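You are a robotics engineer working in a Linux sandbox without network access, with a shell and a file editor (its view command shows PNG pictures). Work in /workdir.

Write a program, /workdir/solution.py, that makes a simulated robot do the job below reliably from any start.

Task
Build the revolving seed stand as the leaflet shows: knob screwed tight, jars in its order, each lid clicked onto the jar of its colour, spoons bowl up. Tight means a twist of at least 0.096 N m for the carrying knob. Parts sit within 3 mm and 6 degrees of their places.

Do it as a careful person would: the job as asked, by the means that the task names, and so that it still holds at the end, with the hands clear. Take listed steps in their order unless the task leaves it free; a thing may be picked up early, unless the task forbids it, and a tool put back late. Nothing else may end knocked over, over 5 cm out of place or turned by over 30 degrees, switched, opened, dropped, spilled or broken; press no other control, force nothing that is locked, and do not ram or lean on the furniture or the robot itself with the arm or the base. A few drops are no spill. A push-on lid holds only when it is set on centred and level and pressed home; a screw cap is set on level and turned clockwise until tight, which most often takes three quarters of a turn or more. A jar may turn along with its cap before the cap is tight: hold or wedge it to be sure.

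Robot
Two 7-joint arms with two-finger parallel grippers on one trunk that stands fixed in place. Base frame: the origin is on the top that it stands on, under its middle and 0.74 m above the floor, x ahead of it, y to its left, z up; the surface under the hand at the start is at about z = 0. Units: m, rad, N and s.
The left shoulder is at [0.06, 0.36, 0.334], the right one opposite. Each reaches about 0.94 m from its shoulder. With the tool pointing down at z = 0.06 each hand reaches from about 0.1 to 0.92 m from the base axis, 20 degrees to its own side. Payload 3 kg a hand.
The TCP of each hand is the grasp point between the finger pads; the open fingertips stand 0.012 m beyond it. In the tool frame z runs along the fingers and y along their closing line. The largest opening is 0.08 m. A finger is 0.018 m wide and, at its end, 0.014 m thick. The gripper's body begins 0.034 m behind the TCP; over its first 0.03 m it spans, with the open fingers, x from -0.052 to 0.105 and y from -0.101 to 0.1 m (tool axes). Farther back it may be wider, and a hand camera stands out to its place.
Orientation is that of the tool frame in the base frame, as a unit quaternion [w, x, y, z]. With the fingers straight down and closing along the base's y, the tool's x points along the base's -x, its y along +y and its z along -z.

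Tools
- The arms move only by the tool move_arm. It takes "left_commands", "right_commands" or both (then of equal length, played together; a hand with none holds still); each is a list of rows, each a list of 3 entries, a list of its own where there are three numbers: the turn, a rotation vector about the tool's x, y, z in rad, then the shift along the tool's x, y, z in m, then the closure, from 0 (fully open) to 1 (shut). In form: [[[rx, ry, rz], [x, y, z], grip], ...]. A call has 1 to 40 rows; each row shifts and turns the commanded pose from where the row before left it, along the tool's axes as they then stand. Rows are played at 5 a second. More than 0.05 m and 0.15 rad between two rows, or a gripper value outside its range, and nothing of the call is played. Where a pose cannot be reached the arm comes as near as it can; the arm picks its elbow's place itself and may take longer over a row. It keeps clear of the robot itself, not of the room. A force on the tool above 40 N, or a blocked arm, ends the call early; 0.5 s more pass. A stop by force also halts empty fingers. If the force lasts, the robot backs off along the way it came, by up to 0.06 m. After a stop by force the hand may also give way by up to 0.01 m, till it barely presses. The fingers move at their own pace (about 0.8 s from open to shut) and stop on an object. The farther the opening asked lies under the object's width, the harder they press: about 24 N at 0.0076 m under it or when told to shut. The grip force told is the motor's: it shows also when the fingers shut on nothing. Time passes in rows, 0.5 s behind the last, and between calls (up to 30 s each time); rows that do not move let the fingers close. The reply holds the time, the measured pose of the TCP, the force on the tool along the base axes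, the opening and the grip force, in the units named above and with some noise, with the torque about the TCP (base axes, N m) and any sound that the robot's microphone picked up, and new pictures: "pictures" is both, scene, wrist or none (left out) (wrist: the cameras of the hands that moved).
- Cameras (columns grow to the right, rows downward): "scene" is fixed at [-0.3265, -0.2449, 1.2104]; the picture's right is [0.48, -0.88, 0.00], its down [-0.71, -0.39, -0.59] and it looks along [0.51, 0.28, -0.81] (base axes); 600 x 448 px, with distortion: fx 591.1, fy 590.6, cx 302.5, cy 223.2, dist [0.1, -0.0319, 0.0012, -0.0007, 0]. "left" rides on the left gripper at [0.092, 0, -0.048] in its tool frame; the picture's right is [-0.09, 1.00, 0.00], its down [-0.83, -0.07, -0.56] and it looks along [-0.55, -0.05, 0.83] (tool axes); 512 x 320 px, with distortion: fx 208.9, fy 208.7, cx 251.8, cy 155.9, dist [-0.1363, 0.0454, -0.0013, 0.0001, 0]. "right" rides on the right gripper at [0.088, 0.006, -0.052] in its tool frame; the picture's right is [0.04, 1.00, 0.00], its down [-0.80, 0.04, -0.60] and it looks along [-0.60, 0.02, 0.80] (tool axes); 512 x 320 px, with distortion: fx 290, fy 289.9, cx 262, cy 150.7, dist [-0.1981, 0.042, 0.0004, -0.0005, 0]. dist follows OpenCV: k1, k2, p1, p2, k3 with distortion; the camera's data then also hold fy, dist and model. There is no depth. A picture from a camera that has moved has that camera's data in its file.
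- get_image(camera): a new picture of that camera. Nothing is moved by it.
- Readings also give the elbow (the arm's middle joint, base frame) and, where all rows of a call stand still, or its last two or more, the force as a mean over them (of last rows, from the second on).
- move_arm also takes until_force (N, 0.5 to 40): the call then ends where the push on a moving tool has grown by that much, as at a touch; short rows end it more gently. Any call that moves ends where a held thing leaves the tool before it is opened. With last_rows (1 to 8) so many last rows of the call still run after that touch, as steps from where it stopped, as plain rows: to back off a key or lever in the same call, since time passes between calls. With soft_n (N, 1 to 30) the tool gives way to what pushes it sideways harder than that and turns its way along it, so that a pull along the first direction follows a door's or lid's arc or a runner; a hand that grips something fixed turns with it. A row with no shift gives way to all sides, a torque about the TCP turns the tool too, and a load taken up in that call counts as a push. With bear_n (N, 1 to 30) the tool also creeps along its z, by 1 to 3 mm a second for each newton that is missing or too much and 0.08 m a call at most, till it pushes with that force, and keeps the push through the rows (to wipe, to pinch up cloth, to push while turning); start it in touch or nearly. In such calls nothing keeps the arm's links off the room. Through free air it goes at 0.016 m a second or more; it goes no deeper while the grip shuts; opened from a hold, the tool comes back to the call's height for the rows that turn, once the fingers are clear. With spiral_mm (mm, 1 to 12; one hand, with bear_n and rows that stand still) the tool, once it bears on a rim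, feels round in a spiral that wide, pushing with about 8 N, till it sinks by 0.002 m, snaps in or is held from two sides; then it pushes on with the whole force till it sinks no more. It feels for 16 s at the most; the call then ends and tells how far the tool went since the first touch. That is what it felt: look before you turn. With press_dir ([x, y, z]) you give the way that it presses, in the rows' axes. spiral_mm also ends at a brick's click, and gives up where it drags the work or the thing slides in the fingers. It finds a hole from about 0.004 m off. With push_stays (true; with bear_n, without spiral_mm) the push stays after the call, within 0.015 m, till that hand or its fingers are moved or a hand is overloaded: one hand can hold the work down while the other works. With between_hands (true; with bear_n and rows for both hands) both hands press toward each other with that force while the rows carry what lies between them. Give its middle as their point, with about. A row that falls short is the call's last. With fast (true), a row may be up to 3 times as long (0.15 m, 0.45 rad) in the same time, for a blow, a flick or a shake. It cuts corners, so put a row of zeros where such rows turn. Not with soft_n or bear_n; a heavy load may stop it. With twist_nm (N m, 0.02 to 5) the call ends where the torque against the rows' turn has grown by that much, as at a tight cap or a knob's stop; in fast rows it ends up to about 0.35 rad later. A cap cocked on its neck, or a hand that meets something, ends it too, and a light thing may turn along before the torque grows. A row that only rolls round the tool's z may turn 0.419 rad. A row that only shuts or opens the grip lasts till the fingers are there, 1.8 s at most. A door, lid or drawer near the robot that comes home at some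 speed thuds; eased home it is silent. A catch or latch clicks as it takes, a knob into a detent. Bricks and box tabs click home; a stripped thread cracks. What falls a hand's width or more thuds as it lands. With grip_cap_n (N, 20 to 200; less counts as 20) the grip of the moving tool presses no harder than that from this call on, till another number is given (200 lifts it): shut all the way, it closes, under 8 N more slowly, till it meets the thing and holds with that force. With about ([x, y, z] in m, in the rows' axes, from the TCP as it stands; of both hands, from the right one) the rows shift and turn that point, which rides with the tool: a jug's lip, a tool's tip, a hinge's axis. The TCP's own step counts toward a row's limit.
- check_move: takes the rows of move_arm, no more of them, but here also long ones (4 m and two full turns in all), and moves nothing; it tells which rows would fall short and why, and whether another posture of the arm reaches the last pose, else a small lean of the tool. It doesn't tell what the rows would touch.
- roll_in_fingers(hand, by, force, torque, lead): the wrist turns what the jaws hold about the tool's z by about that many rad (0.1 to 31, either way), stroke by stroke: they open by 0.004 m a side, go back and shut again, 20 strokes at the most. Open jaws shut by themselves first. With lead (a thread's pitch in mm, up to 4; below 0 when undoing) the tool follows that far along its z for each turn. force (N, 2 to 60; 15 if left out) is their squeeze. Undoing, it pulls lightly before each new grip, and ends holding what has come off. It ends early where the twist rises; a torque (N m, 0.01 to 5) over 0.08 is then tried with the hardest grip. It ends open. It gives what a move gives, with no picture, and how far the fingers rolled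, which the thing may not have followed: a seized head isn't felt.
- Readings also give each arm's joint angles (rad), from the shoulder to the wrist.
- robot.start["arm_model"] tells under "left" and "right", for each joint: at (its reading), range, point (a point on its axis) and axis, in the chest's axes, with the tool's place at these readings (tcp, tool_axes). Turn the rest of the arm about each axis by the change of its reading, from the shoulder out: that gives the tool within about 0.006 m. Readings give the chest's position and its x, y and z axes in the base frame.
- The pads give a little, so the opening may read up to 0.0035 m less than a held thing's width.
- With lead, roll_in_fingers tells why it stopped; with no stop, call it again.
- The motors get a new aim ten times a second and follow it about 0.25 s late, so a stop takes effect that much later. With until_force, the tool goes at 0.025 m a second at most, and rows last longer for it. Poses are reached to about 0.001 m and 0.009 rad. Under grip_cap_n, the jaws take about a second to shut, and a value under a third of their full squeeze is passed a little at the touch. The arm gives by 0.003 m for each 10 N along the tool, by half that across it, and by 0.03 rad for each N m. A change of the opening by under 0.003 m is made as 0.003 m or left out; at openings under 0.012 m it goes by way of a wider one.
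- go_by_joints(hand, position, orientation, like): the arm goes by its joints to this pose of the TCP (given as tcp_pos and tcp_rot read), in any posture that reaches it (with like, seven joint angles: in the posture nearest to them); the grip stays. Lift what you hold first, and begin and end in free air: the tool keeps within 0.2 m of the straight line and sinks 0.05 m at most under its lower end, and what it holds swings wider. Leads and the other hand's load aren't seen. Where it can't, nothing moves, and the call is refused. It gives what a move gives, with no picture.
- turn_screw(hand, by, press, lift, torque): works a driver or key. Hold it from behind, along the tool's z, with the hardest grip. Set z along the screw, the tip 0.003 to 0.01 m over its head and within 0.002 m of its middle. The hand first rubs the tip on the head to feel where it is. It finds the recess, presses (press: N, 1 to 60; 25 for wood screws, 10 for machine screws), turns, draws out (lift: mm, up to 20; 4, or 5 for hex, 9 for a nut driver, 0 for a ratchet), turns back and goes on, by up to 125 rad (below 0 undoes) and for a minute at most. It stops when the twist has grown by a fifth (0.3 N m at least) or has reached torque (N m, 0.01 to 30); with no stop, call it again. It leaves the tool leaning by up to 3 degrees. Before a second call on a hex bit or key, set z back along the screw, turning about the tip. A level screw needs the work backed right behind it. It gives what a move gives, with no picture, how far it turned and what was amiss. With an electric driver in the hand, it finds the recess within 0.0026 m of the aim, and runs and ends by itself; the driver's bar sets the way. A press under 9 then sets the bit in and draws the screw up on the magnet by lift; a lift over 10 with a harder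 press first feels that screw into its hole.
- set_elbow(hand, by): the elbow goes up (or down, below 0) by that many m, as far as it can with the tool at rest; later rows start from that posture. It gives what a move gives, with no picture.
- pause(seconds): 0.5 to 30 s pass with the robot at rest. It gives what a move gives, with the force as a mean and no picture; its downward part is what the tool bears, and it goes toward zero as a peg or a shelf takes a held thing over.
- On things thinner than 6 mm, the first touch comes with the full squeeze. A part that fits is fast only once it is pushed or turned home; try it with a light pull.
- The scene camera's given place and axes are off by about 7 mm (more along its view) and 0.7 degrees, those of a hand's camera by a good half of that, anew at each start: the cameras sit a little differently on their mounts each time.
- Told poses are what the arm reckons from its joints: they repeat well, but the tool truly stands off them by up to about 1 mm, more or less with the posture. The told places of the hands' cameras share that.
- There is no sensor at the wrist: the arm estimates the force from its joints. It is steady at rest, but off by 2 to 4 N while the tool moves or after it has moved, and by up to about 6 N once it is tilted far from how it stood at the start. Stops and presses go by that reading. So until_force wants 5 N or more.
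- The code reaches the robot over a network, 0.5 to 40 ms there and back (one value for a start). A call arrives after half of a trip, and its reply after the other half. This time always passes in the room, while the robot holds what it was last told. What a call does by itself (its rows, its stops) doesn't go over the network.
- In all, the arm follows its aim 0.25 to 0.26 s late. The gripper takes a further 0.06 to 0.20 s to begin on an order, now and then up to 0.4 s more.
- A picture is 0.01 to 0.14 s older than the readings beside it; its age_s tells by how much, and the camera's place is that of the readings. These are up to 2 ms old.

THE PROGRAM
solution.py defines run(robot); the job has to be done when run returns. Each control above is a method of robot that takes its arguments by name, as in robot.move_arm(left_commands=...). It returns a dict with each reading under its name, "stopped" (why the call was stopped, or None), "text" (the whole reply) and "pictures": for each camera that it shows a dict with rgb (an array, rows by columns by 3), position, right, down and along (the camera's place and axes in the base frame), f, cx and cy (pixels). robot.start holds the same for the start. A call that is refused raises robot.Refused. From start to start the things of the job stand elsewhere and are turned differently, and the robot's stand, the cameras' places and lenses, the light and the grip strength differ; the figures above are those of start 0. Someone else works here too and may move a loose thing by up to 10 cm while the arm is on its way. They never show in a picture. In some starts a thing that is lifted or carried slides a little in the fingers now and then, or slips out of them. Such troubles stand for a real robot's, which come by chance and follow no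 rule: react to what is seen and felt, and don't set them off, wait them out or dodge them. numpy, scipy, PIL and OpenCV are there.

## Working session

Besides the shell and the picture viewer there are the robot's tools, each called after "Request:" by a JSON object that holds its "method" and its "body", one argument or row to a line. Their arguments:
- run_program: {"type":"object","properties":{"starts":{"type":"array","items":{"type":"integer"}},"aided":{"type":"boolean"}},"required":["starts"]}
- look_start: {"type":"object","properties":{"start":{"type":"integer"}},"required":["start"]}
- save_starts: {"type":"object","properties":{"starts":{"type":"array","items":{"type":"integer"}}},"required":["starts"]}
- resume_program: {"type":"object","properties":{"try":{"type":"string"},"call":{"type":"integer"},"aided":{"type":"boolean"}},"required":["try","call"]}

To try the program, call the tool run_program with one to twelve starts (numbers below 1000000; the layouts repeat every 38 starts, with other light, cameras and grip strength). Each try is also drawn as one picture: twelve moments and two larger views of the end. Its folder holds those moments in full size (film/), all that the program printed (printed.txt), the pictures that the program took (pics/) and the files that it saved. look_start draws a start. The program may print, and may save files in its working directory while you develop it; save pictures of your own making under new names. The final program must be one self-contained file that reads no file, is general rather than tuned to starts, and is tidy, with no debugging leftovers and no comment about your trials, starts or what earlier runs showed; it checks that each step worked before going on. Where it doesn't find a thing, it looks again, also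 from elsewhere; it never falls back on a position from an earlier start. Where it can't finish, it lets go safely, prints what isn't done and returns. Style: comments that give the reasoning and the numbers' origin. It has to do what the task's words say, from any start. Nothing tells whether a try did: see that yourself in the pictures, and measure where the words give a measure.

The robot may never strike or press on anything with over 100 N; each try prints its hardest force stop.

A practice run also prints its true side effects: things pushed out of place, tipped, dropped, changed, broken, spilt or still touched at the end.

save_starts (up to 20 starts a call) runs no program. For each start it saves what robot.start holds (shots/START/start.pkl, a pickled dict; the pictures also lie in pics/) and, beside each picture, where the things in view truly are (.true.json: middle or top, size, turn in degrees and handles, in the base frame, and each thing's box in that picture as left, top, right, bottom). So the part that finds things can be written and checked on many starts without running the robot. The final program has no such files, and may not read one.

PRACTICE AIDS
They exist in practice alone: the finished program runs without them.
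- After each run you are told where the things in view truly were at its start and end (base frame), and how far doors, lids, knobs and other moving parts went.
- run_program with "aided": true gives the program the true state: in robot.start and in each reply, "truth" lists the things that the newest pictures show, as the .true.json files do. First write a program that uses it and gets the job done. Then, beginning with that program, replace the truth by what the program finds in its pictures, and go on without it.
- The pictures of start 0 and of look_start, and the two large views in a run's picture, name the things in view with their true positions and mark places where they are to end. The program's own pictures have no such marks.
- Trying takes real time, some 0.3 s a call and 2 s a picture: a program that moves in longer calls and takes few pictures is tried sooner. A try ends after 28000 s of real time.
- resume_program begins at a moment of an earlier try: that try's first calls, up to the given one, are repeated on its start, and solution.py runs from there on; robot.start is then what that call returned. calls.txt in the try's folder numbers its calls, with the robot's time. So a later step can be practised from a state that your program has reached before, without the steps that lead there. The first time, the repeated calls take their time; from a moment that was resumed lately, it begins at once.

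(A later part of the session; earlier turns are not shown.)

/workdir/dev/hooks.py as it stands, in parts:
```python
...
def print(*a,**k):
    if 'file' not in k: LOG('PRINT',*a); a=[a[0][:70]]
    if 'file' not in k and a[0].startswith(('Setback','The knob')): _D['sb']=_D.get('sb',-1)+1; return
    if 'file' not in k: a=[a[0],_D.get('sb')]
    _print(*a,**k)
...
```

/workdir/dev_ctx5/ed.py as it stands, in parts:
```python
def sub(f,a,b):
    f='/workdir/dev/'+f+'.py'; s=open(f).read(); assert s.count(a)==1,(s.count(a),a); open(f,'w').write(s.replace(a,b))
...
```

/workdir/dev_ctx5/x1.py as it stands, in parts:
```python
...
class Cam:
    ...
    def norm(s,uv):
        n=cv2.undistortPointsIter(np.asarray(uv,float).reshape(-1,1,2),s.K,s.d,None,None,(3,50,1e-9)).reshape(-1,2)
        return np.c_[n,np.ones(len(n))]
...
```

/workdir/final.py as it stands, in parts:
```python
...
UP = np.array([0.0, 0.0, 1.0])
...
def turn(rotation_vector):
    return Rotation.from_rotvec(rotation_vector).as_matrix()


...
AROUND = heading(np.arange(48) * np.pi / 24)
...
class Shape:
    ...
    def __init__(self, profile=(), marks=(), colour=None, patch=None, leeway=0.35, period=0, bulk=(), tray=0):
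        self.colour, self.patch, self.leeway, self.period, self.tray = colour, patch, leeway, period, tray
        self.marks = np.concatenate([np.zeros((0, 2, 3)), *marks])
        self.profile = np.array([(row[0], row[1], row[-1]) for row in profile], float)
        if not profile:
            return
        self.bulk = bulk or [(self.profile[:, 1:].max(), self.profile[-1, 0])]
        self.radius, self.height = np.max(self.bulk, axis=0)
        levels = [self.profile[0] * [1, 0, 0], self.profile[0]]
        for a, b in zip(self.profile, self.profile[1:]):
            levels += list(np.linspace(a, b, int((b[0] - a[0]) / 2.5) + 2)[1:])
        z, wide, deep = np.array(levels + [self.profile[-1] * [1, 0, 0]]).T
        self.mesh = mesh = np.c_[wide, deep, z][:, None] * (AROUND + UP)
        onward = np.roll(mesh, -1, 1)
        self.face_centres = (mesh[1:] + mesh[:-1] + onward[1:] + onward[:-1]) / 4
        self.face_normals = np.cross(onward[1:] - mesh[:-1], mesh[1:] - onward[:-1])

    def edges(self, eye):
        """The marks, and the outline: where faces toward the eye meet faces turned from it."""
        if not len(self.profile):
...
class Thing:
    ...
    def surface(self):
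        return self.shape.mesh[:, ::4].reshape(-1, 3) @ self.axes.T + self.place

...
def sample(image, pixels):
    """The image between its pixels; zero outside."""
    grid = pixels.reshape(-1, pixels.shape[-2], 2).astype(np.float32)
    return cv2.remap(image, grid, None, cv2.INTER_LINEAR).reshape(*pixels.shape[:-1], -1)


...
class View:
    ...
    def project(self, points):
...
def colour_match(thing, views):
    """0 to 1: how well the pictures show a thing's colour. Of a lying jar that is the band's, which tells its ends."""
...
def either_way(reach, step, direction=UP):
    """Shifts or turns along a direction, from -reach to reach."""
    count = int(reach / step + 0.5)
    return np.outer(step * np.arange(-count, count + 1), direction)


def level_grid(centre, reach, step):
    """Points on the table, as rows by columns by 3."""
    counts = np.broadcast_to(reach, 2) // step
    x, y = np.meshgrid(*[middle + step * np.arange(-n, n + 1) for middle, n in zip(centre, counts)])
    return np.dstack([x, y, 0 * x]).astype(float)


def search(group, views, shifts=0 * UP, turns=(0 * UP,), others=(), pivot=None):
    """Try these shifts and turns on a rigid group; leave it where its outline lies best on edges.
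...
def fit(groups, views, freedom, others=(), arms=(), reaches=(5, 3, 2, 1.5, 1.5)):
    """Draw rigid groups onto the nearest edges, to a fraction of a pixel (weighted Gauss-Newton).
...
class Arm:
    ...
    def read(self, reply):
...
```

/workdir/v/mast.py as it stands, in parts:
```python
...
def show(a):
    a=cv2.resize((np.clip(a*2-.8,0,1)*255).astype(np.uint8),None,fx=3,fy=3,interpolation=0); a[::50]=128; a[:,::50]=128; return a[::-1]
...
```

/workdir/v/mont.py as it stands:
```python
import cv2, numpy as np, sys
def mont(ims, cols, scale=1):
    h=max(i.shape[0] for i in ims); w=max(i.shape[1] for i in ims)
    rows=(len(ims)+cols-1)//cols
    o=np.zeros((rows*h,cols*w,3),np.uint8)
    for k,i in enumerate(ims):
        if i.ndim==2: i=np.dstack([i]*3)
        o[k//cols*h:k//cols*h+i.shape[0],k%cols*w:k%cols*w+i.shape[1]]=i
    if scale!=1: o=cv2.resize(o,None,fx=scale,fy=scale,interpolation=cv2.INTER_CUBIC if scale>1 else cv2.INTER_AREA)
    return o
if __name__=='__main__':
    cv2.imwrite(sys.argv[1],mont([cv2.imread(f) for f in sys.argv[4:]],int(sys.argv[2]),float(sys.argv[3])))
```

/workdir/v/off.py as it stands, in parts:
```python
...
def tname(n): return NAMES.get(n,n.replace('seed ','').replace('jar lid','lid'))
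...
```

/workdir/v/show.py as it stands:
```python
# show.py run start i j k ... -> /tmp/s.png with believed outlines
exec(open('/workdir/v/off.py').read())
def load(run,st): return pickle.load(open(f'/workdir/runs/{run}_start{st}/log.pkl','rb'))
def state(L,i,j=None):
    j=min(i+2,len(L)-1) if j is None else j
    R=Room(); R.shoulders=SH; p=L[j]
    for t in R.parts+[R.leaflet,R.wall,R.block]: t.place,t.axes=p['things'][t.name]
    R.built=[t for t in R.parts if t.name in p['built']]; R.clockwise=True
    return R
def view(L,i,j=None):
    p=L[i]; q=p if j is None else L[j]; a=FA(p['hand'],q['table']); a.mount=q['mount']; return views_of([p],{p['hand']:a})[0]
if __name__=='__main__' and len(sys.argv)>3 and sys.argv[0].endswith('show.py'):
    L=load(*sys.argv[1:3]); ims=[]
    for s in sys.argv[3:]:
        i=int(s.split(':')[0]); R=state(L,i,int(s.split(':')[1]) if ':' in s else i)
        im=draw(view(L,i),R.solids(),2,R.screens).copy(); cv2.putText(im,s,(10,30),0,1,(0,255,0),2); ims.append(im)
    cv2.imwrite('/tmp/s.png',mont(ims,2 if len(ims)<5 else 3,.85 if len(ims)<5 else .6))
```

View /tmp/s.png

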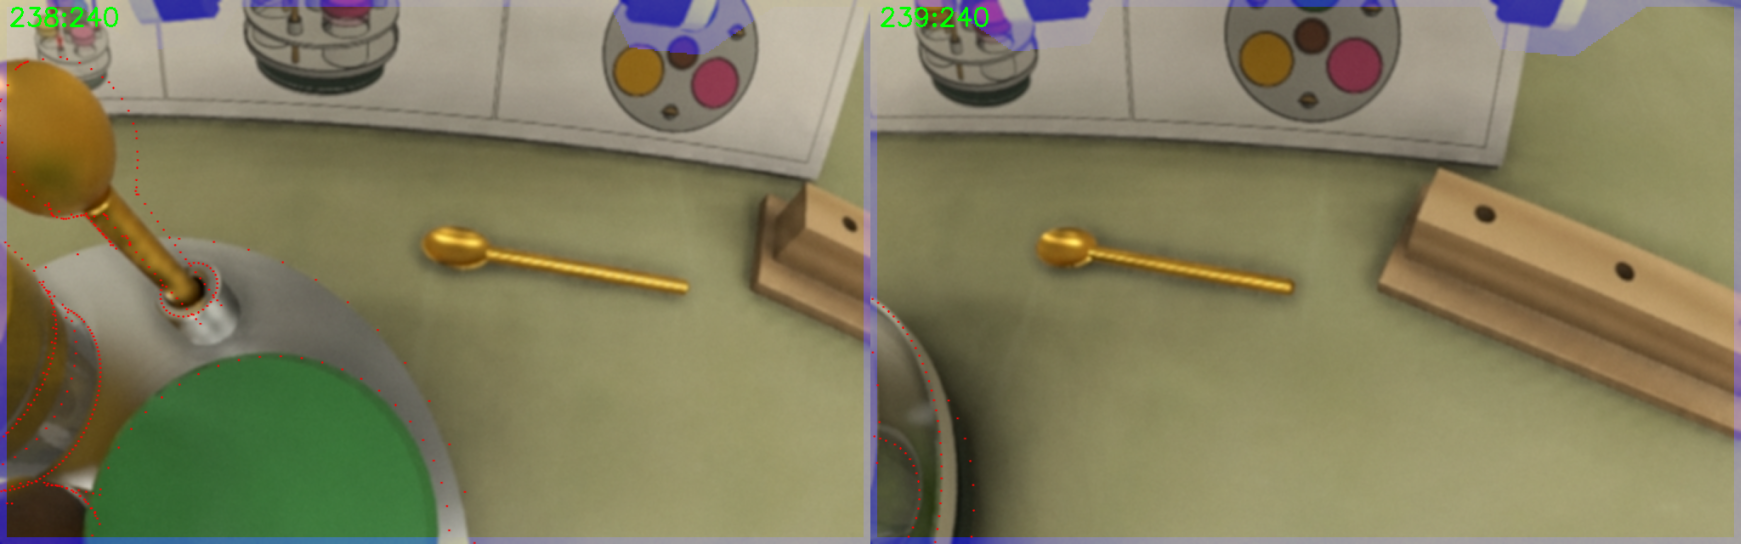

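```bash
cd /workdir && cat dev/p2_vision.py
```

```text
# ---------------------------------------------------------------------------------------------
# Seeing
# ---------------------------------------------------------------------------------------------

# How far a fit may move a thing: standard deviations of x, y, z and of the turns about them.
ON_TABLE = (10, 10, 0.05, 0.001, 0.001, 0.3)
IN_SEAT = (10, 10, 0.3, 0.03, 0.03, 0.3)
ON_STAND = (10, 10, 0.2, 0.001, 0.001, 0.3)
IN_HAND = (1, 0.1, 0.2, 0.003, 0.003, 0.02)  # the pads centre a thing, but it can slide between them
SWUNG = (2, 0.1, 0.5, 0.005, 0.08, 0.02)  # and a long one swings at a touch
ON_ITS_WAY = (2, 2, 5, 0.05, 0.05, 0.3)
SEEN = 0.3  # the least agreement with the pictures at which an outline counts as found


def freedom_of(loose):
    """A spoon has play in its block and may lean on something; all else lies flat on the table."""
    return IN_SEAT if loose.shape is SPOON else ON_TABLE


def sample(image, pixels):
    """The image between its pixels; zero outside."""
    grid = pixels.reshape(-1, pixels.shape[-2], 2).astype(np.float32)
    return cv2.remap(image, grid, None, cv2.INTER_LINEAR).reshape(*pixels.shape[:-1], -1)


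def grain(rgb, clear):
    """Each pixel's edge direction, and whether the pixel is clear.

    The angle is doubled, so that it doesn't matter which side is the darker one. All steps over
    about 4 grey levels a pixel count alike, and clutter averages out to zero.
    """
    smooth = cv2.GaussianBlur(rgb, (0, 0), 0.9)
    x, y = np.gradient(smooth, axis=1), np.gradient(smooth, axis=0)
    xx, xy, yy = (cv2.transform(product, np.ones((1, 3)) / 3) for product in (x * x, x * y, y * y))
    scale = clear / (xx + yy + 4 ** 2)
    return np.dstack([(xx - yy) * scale, 2 * xy * scale, clear])


class View:
    """A new picture from a hand's camera."""

    def __init__(self, arm, picture):
        self.arm, self.picture = arm, picture
        self.told_axes = Rotation.from_matrix(
            np.array([picture[key] for key in ("right", "down", "along")]).T).as_matrix()
        self.rgb = picture["rgb"].astype(np.float32)
        clear = np.zeros(self.rgb.shape[:2], np.float32)
        clear[1:-1, 1:-1] = 1
        for side in (-1, 1):
            finger = np.array([(x, side * (arm.width / 2 + y), z) for x in (-10, 10) for y, z in
                               ((0, 12), (14, 12), (0, -13), (22, -6), (20, -36), (52, -36))])
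            pixels = self.project(arm.tcp + finger @ arm.axes.T).clip(-2000, 2000)
            cv2.fillConvexPoly(clear, cv2.convexHull(pixels.astype(np.int32)), 0)
        self.clear = cv2.erode(clear, np.ones((7, 7)))
        self.grain = grain(self.rgb, self.clear)

    @property
    def eye(self):
        return (np.array(self.picture["position"]) * 1000 - self.arm.table * UP
                + self.told_axes @ self.arm.mount[:3])

    def project(self, points):
        lens = self.picture
        k1, k2, p1, p2, _ = lens["dist"]
        seen = (points - self.eye) @ (self.told_axes @ turn(self.arm.mount[3:]))
        x, y = (seen[..., k] / np.maximum(seen[..., 2], 1) for k in (0, 1))
        # The lens's polynomial holds only as far as the picture's corners.
        reach = 1.6 * (lens["cx"] ** 2 + lens["cy"] ** 2) / lens["f"] ** 2
        square = np.minimum(x * x + y * y, reach)
        scale = 1 + square * (k1 + k2 * square) + 2 * (p1 * y + p2 * x) * (square < reach)
        return np.stack([lens["f"] * (x * scale + p2 * square) + lens["cx"],
                         lens["fy"] * (y * scale + p1 * square) + lens["cy"]], -1)

    def outline(self, group, others=()):
        """The group's edge points that nothing hides, and their normals in the picture."""
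        eye, found = self.eye, []
        for thing in group:
            edges = thing.shape.edges(thing.local(eye)) @ thing.axes.T
            edges[:, 0] += thing.place
            found.append(edges)
        edges = np.concatenate(found)
        cells = (self.project(edges[:, 0]) / 2).round() @ [1, 1000]  # one point in two pixels will do
        edges = edges[np.unique(cells, return_index=True)[1]]
        for thing in [*group, *others]:
            if len(thing.shape.profile) and apart(thing.place, group[0].place) < 170:
                steps = np.arange(1, 2 * thing.shape.height + 60, 2.5)[:, None, None]
                rays = edges[:, 0] + steps * unit(eye - edges[:, 0])
                edges = edges[~thing.shape.holds(thing.local(rays)).any(0)]
        onward = unit(self.project(edges[:, 0] + 0.1 * edges[:, 1]) - self.project(edges[:, 0]))
        return edges[:, 0], onward[:, ::-1] * [1, -1]

    def agreement(self, points, normals):
        """Sums over outline points: how well the picture's edges run along them, and how many show."""
        if not len(normals):
            return np.zeros((2, *points.shape[:-2]))
        cosine, sine, clear = np.moveaxis(sample(self.grain, self.project(points)), -1, 0)
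        x, y = normals.T
        return np.array([cosine @ (x * x - y * y) + sine @ (2 * x * y), clear.sum(-1)])

    def offsets(self, points, normals, reach):
        """For each outline point: the pixels to the strongest edge near it, and whether there is one."""
        steps = np.arange(-reach - 1, reach + 1.1, 0.2)
        pixels = self.project(points)
        colours = sample(self.rgb, pixels[:, None] + steps[:, None] * normals[:, None])
        change = np.linalg.norm(gaussian_filter1d(colours, 3, axis=1, order=1, mode="nearest"), axis=2) * 5
        peaks = change[:, 1:-1] * (change[:, 1:-1] >= np.maximum(change[:, 2:], change[:, :-2]))
        best = np.argmax(peaks * np.exp(-(steps[1:-1] / reach) ** 2), 1)
        return steps[1:-1][best], (peaks.max(1) > 4) & (sample(self.clear, pixels)[:, 0] > 0.99)

    @cached_property
    def tints(self):
        """Every pixel's colour as in Shape.colour. Most of the space between the arms is bare table."""
        red, green, blue = cv2.split(np.log(self.rgb + 10))
        tints = np.dstack([red - green, green - blue, (red + green) / 2])
        pixels = self.project(level_grid((300, 0), (150, 450), 15))
        seen = sample(self.clear, pixels)[..., 0] > 0.99
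        return tints - np.median(sample(tints, pixels)[seen] if seen.sum() > 50 else tints[self.clear > 0], 0)

    def likeness(self, colour, leeway):
        """0 to 1 for each pixel. Cameras differ in saturation, so strong colours get more room."""
        spread = np.r_[np.array([0.05, 0.07]) + 0.25 * np.abs(colour[:2]), leeway]
        return (np.exp(-0.5 * (((self.tints - colour) / spread) ** 2).sum(2)) * self.clear).astype(np.float32)


def colour_match(thing, views):
    """0 to 1: how well the pictures show a thing's colour. Of a lying jar that is the band's, which tells its ends."""
    shape, colour, (z, radius) = thing.shape, thing.shape.colour, thing.shape.patch
    centre = thing.along(z) if thing.upright or shape is SPOON else thing.middle
    if thing.lying and shape in BANDS:
        centre, radius, colour = thing.along(48) + 21 * UP, 3, BANDS[shape]
    points = centre + np.concatenate([share * min(radius, shape.radius) * AROUND[::4] for share in (0.3, 0.65)])
    total, count = sum(sample(np.dstack([view.likeness(colour, shape.leeway), view.clear]),
                              view.project(points)).sum(0) for view in views)
    return total / (count + 1)


def looks_hollow(lid, views):
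    """Whether a flat lid shows its inside, which is half as bright by the wall; its top is evenly lit."""
    shades = []
    for view in views:
        pixels = view.project(at_height(lid.place, 12) + np.multiply.outer([6, 18], AROUND))
        if sample(view.clear, pixels).min() > 0.99:
            middle, by_the_wall = sample(view.tints, pixels)[..., 2]
            shades.append(np.median(middle) - np.percentile(by_the_wall, 25))
    return np.median(shades or [0]) > 0.15


def either_way(reach, step, direction=UP):
    """Shifts or turns along a direction, from -reach to reach."""
    count = int(reach / step + 0.5)
    return np.outer(step * np.arange(-count, count + 1), direction)


def level_grid(centre, reach, step):
    """Points on the table, as rows by columns by 3."""
    counts = np.broadcast_to(reach, 2) // step
    x, y = np.meshgrid(*[middle + step * np.arange(-n, n + 1) for middle, n in zip(centre, counts)])
    return np.dstack([x, y, 0 * x]).astype(float)


def search(group, views, shifts=0 * UP, turns=(0 * UP,), others=(), pivot=None):
    """Try these shifts and turns on a rigid group; leave it where its outline lies best on edges.

    Returns the mean agreement there: 0.4 to 0.9 on the thing itself, about 0 on anything else.
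    """
    pivot = group[0].place if pivot is None else pivot
    shifts = np.reshape(shifts, (-1, 1, 3))
    scores = []
    for rotation in turns:
        turned = [replace(thing).move(0, turn(rotation), pivot) for thing in group]
        outlines = [view.outline(turned, [thing for thing in others if thing not in group]) for view in views]
        total, count = sum(view.agreement(points + shifts, normals)
                           for view, (points, normals) in zip(views, outlines))
        scores.append(total / (count + 15))  # the 15 keeps a few stray points from scoring high
    far = np.linalg.norm(shifts[:, 0, :2], axis=1)  # of two places that are about as good, the nearer wins
    row, column = np.unravel_index(np.argmax(scores - 0.006 * far.clip(0, 10)), np.shape(scores))
    for thing in group:
        thing.move(shifts[column, 0], turn(turns[row]), pivot)
    return scores[row][column]


def leverage(slopes, arms, axes):
    """Pixels across each edge for a shift along these axes and a turn about them."""
    return np.c_[slopes @ axes, np.cross(arms, slopes) @ axes]


def fit(groups, views, freedom, others=(), arms=(), reaches=(5, 3, 2, 1.5, 1.5)):
    """Draw rigid groups onto the nearest edges, to a fraction of a pixel (weighted Gauss-Newton).

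    The freedom counts about a group's first thing, along level axes that are turned with it.
    With arms, their cameras' mounts are fitted too; these are told to about 4 mm and 0.4 degrees.
    """
    spread = np.concatenate([freedom] * len(groups) + [(4, 4, 6, 0.008, 0.008, 0.008)] * len(arms))
    moved = np.concatenate([np.zeros(6)] * len(groups) + [arm.mount for arm in arms])
    frames = [turn(group[0].yaw * UP) for group in groups]
    for reach in reaches:
        normal_matrix, pull = np.diag(spread ** -2), -moved / spread ** 2
        for (index, group), view in itertools.product(enumerate(groups), views):
            points, normals = view.outline(group, [thing for thing in others if thing not in group])
            if not len(points):
                continue
            offsets, found = view.offsets(points, normals, reach)
            slopes = ((view.project(points + 0.01 * np.eye(3)[:, None]) - view.project(points))
                      * normals).sum(2).T / 0.01
            rows = np.zeros((len(points), len(spread) // 6, 6))
            rows[:, index] = leverage(slopes, points - group[0].place, frames[index])
            if view.arm in arms:
                rows[:, len(groups) + arms.index(view.arm)] = -leverage(slopes, points - view.eye, view.told_axes)
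            rows = rows.reshape(len(points), -1)
            weighted = rows.T * found / (1 + (offsets / (reach / 3)) ** 2)
            normal_matrix += weighted @ rows
            pull += weighted @ offsets
        steps = np.linalg.solve(normal_matrix, pull)
        moved += steps
        for group, frame, step in zip(groups, frames, steps.reshape(-1, 6)):
            pivot = group[0].place
            for thing in group:
                thing.move(frame @ step[:3], turn(frame @ step[3:]), pivot)
        for arm, mount in zip(arms, moved.reshape(-1, 6)[len(groups):]):
            arm.mount = mount.copy()


TABLE_STEP = 3
TABLE = level_grid((330, 0), (480, 760), TABLE_STEP)


def colour_map(views, colour, z, leeway=0.35):
    """How much each place at this height over the table has the colour, in all views that show it."""
    total, count = cv2.split(sum(sample(np.dstack([view.likeness(colour, leeway), view.clear]),
                                        view.project(TABLE + z * UP)) for view in views))
    return total / (count + 0.5)


def ring_map(views, z, radius):
    """How well a level circle about each place lies on edges, in all views that show it."""
    total = 0
    for view in views:
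        pixels = view.project(TABLE + z * UP)
        total += grain(sample(view.rgb, pixels), cv2.erode(sample(view.clear, pixels), None))
    x, y, _ = cv2.split(level_grid((0, 0), radius + 6, TABLE_STEP))
    ring, doubled = np.exp(-((np.hypot(x, y) - radius) / 3) ** 2), 2 * np.arctan2(y, x)
    cosine, sine, count = (cv2.filter2D(layer, -1, kernel * ring / ring.sum()) for layer, kernel
                           in zip(cv2.split(total), (np.cos(doubled), np.sin(doubled), 1)))
    return np.maximum(cosine + sine, 0) / (count + 1)


def blurred(chart, radius):
    return cv2.GaussianBlur(chart, (0, 0), radius / TABLE_STEP)


def peaks(chart, count, spacing, least=0):
    """The places of a chart's highest peaks."""
    for _ in range(count):
        if chart.max() <= least:
            break
        place = TABLE.reshape(-1, 3)[np.argmax(chart)]
        chart = np.where(np.linalg.norm(TABLE - place, axis=2) < spacing, -1, chart)
        yield place
```

```bash
cd /workdir && export OMP_NUM_THREADS=1; cat > v/drops.py <<'E'
import glob,re,pickle,sys,numpy as np
N={'foot':'foot','bearing':'bearing','dish':'dish','sleeve':'sleeve','plate':'plate','knob':'knob','spoon':'seed spoon'}
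ng=0;nt=0
for f in sorted(glob.glob('/workdir/runs/*/log.txt')):
    if f.split('/')[-2][:3]<sys.argv[1]: continue
    T=open(f).read().split('\n'); L=None; tg=0; w0=0; ng+=sum('> take' in l for l in T); nt+=1
    for i,l in enumerate(T):
        m=re.search(r' w ([\d.]+) ([\d.]+)',l)
        if m:
            if float(m[2])>10 and w0<10: tg=float(l.split()[1])
            w0=float(m[2]); last=l
        m=re.search(r'! (\w+) the (.*) slipped',l)
        if m:
            n=int(l.split()[0]); name=m[2]; key=N.get(name.split()[0]) or name.replace(' jar',' seed jar').replace(' lid',' jar lid')
            try: L=L or pickle.load(open(f.replace('.txt','.pkl'),'rb'))
            except Exception: continue
            got=set(); foot=None
            for p in [p for p in L if p['n']>n][:10]:
                foot=p['things']['foot'][0] if p['things']['foot'][0] is not None else foot
                for t in p['truth'] or []:
                    if key in t['name'] and (key!='seed spoon' or t['tilt']>6): got.add((tuple(np.round(np.array(t['centre'])*1000).astype(int).tolist()),t['tilt']))
            tcp=np.array(re.search(r'\[([-\d. ]+)\] F',last)[1].split(),float)
            print(f.split('/')[-2],m[1],name,f'dt {float(l.split()[1])-tg:.1f}','z',round(tcp[2]),'hand-foot',foot is not None and round(np.hypot(*(tcp-foot)[:2])),[(c[2],t,'d',foot is not None and round(np.hypot(*(np.array(c)-foot)[:2])),'roll',round(np.hypot(*(np.array(c)-tcp)[:2]))) for c,t in list(got)[:1]])
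print(nt,'tries',ng,'grips')
E
python3 v/drops.py 025
```

```text
028_start7 advance sleeve dt 4.5 z 108 hand-foot 213 [(7, 90, 'd', 177, 'roll', 109)]
028_start7 approach spoon 1 dt 3.2 z 176 hand-foot 220 [(1, 90, 'd', 230, 'roll', 43)]
034_start3 approach spoon 1 dt 5.1 z 260 hand-foot 87 [(2, 90, 'd', 70, 'roll', 52)]
036_start13 lower dish dt 73.0 z 42 hand-foot 35 [(50, 47, 'd', 20, 'roll', 22)]
036_start3 set_down sleeve dt 6.4 z 63 hand-foot 325 [(7, 0, 'd', 325, 'roll', 1)]
036_start3 advance pink jar dt 1.7 z 90 hand-foot 237 [(20, 90, 'd', 304, 'roll', 100)]
036_start3 advance yellow lid dt 1.8 z 51 hand-foot 308 [(5, 0, 'd', 311, 'roll', 8)]
036_start3 approach spoon 2 dt 4.8 z 221 hand-foot 107 [(2, 90, 'd', 126, 'roll', 41)]
28 tries 289 grips
```

```bash
cd /workdir && grep -c "held thing left" runs/*/log.txt | grep -v ":0" | tr '\n' ' '; echo; for f in runs/03[46]*/log.txt; do echo -n "$f $(grep -c '> take' $f) $(grep -c slipped $f); "; done; ls runs | tr '\n' ' '; cat v/off.py; cat v/t_sight.py
```

```text
runs/014_start15/log.txt:1 runs/024_start7/log.txt:3 runs/025_start15/log.txt:3 runs/027_start0/log.txt:3 runs/027_start1/log.txt:3 runs/027_start5/log.txt:3 runs/027_start7/log.txt:3 runs/028_start7/log.txt:2 runs/034_start3/log.txt:1 runs/036_start13/log.txt:1 runs/036_start3/log.txt:4 
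runs/034_start13/log.txt 9 0; runs/034_start22/log.txt 21 0; runs/034_start3/log.txt 20 2; runs/034_start32/log.txt 14 0; runs/034_start35/log.txt 12 0; runs/034_start37/log.txt 16 0; runs/036_start13/log.txt 3 2; runs/036_start22/log.txt 18 0; runs/036_start3/log.txt 21 8; runs/036_start32/log.txt 13 0; runs/036_start35/log.txt 2 0; runs/036_start37/log.txt 17 0; 003_start15 004_start15 005_start15 006_start15 007_start15 008_start15 009_start15 010_start15 011_start0 011_start12 011_start4 012_start15 013_start15 014_start15 015_start15 016_start15 017_start15 018_start15 019_start15 020_start15 021_start15 022_start0 022_start13 022_start22 022_start3 022_start32 022_start37 022_start4 022_start7 023_start15 023_start7 024_start1 024_start15 024_start7 025_start1 025_start15 025_start7 026_start7 027_start0 027_start1 027_start5 027_start7 028_start1 028_start7 029_start15 029_start7 030_start3 031_start32 032_start3 033_start35 034_start13 034_start22 034_start3 034_start32 034_start35 034_start37 035_start2 035_start6 036_start13 036_start22 036_start3 036_start32 036_start35 036_start37 import pickle,time,sys,os
sys.path.insert(0,'/workdir/v')
for f in ('p1_base','p2_things','p2_vision','p2_room','p3_arm'): exec(compile(open(f'/workdir/dev/{f}.py').read(),f'/workdir/dev/{f}.py','exec'))
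from mont import mont
np.set_printoptions(precision=2,suppress=True,linewidth=200)
class FA:
    def __init__(s,side,table=-5.): s.side=side; s.mount=np.zeros(6); s.table=table
def views_of(L,arms):
    out=[]
    for p in L:
        a=arms[p['hand']]
        if isinstance(p['tcp'],tuple): a.tcp,a.axes,a.width=p['tcp'][0]*1000-a.table*UP,p['tcp'][1],p.get('w',.08)*1000
        else: a.tcp,a.axes,a.width=p['tcp']-a.table*UP,p['axes'],p['w']
        out.append(View(a,p))
    return out
NAMES={'iron stand foot':'foot','thrust bearing':'bearing','turning dish':'dish','spacer sleeve':'sleeve','jar plate':'plate','carrying knob':'knob','seed spoon':'spoon','steel canister lid':'canister'}
def tname(n): return NAMES.get(n,n.replace('seed ','').replace('jar lid','lid'))
def draw(view,things,k=2,others=()):
    im=cv2.resize(view.picture['rgb'][...,::-1],None,fx=k,fy=k,interpolation=cv2.INTER_CUBIC); im[cv2.resize(view.clear,None,fx=k,fy=k)<.5,0]=160
    for t in things:
        if t.place is None: continue
        P,n=view.outline([t],[o for o in others if o is not t])
        for q in (view.project(P).clip(-99,999)+.5)*k-.5: cv2.circle(im,(int(q[0]*8),int(q[1]*8)),5,(0,0,255),-1,cv2.LINE_AA,3)
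    return im[::-1,::-1]
SH=[np.array([60,360,334.]),np.array([60,-360,334.])]
# t_sight.py run start first last [names...]: sightings in these pictures
exec(open('/workdir/v/show.py').read().split("if __name__")[0])
def sight(run,st,a,b,names,all_rests=True):
    L=load(run,st); b=b%len(L); a=a%len(L); j=min(b+1,len(L)-1); R=state(L,b,j)
    last={h:next((k for k in range(j,len(L)) if L[k]['hand']==h),None) for h in('left','right')}
    V=[view(L,i,last[L[i]['hand']]) for i in range(a,b+1)]
    T=[(tname(t['name']),np.array(t['centre'])*1000) for p in L[a:b+1] for t in p['truth'] or []]
    for t in R.parts:
        if names and t.name not in names: continue
        s=t.name; t0=time.time()
        for rest in t.rests[:3 if all_rests else 1]:
            o=sorted(R.sightings(t,V,*rest),key=lambda x:-x[0])[:2]
            s+=f' | t{rest[0]:.1f} '+' '.join(f"{sc:.2f}(c{colour_match(x,V):.2f},e{min([apart(x.middle,c) for n,c in T if t.name.startswith(n)]+[999]):.0f})" for sc,x in o)
        print(s,f'{time.time()-t0:.1f}s')
if __name__=='__main__' and len(sys.argv)>4: sight(sys.argv[1],sys.argv[2],int(sys.argv[3]),int(sys.argv[4]),sys.argv[5:])
```

```bash
cd /workdir && cp -r dev dev_ctx6
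python3 - <<'E'
import sys; sys.path.insert(0,'/workdir/dev')
from ed import *
sub('p2_things','''        self.face_normals = np.cross(onward[1:] - mesh[:-1], mesh[1:] - onward[:-1])
''','''        self.face_normals = np.cross(onward[1:] - mesh[:-1], mesh[1:] - onward[:-1])
        rims = [radius * AROUND + z * UP for radius, top in bulk for z in (0, top)]
        self.surface = np.array([*mesh, *rims])[:, ::4].reshape(-1, 3)
''')
sub('p2_things','''        return self.shape.mesh[:, ::4].reshape(-1, 3) @ self.axes.T + self.place''','''        return self.shape.surface @ self.axes.T + self.place''')
E
cat dev/ed.py; cat > v/t_askew.py <<'E'
exec(open('/workdir/v/show.py').read().split("if __name__")[0])
import copy
def slants(step,most=np.pi):
    return [turn(yaw*UP)@turn([0,tilt,0]) for tilt in np.arange(0,most+.01,step) for yaw in np.linspace(0,2*np.pi,int(2*np.pi*np.sin(tilt)/step)+1,endpoint=False)]
def case(run,st,a,b,name,centre,sig,step,n):
    L=load(run,st); R=state(L,b,b+1); last={h:next((k for k in range(b+1,len(L)) if L[k]['hand']==h),None) for h in('left','right')}
    V=[view(L,i,last[L[i]['hand']]) for i in range(a,b+1)]; th=next(t for t in R.parts if t.name==name)
    T=[t for p in L[a:b+1] for t in p['truth'] if tname(t['name'])==name][0]; tc=np.array(T['centre'])*1000-L[b]['table']*UP; print('true',tc,T['tilt'])
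    centre=np.array(centre,float); t0=time.time()
    V=[v for v in V if sample(v.clear,v.project(centre[None]))>0]; B=[copy.copy(v) for v in V]
    for v in B: v.grain=cv2.GaussianBlur(v.grain,(0,0),sig*v.picture['f']/np.linalg.norm(v.eye-centre))
    cube=level_grid((0,0),50,50/n)[:,:,None]+either_way(40,50/n); out=[]
    for ax in slants(step,1.0):
        t=replace(th,axes=ax,place=centre-9*ax[:,2]); out.append((search([t],B,cube),t))
    out.sort(key=lambda x:-x[0]); print(len(V),'views',len(out),time.time()-t0)
    for s,t in out[:6]:
        e0=t.middle-tc; t1=t.tilt
        fit([[t]],V,(10,10,10,.2,.2,.2),reaches=(8,6,4,3,2,2,1.5))
        print(f'{s:.2f}',e0.round(),round(np.degrees(t1)),'->',f'{search([t],V,others=R.screens):.2f}',(t.middle-tc).round(),round(np.degrees(t.tilt)),f'c{colour_match(t,V):.2f}')
if __name__=='__main__':
    case('036','13',36,45,'dish',(190,50,45),5,.2,6)
    case('036','35',38,47,'dish',(360,15,45),5,.2,6)
E
OMP_NUM_THREADS=1 python3 v/t_askew.py; nproc
```

```text
def sub(f,a,b):
    f='/workdir/dev/'+f+'.py'; s=open(f).read(); assert s.count(a)==1,(s.count(a),a); open(f,'w').write(s.replace(a,b))
def span(f,a,b,new):
    """replace from a up to (not including) b"""
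    f='/workdir/dev/'+f+'.py'; s=open(f).read(); assert s.count(a)==1,(s.count(a),a); i=s.index(a); j=s.index(b,i+1) if b else len(s); open(f,'w').write(s[:i]+new+s[j:])
true [195.   40.   56.5] 47
7 views 89 5.247701406478882
0.34 [ 3.  2. -3.] 46 -> 0.57 [ 0. -2. -4.] 43 c0.77
0.30 [3. 2. 5.] 34 -> 0.50 [ 1. -0. -0.] 40 c0.75
0.30 [ 3.  2. -3.] 46 -> 0.57 [ 0. -2. -4.] 43 c0.77
0.30 [ -5.  -7. -12.] 46 -> 0.43 [-1. -6. -9.] 45 c0.76
0.29 [ 3.  2. -3.] 34 -> 0.57 [-0. -3. -4.] 43 c0.77
0.27 [ -5. -15. -28.] 46 -> 0.32 [ -7. -14. -23.] 44 c0.74
true [387.   -8.   23.7] 12
9 views 89 7.0695085525512695
0.34 [-2. -2. -4.] 11 -> 0.56 [-1. -2. -3.] 13 c0.75
0.34 [  6.  -2. -12.] 11 -> 0.56 [ 0. -2. -4.] 14 c0.75
0.30 [-2. -2. -4.] 23 -> 0.56 [-0. -2. -3.] 14 c0.75
0.29 [ -2.  -2. -12.] 0 -> 0.50 [-0. -1. -5.] 11 c0.75
0.29 [ 6. -2. -4.] 23 -> 0.56 [ 1. -2. -2.] 16 c0.75
0.28 [ -2.  -2. -12.] 11 -> 0.53 [ 0. -3. -6.] 12 c0.74
2
```

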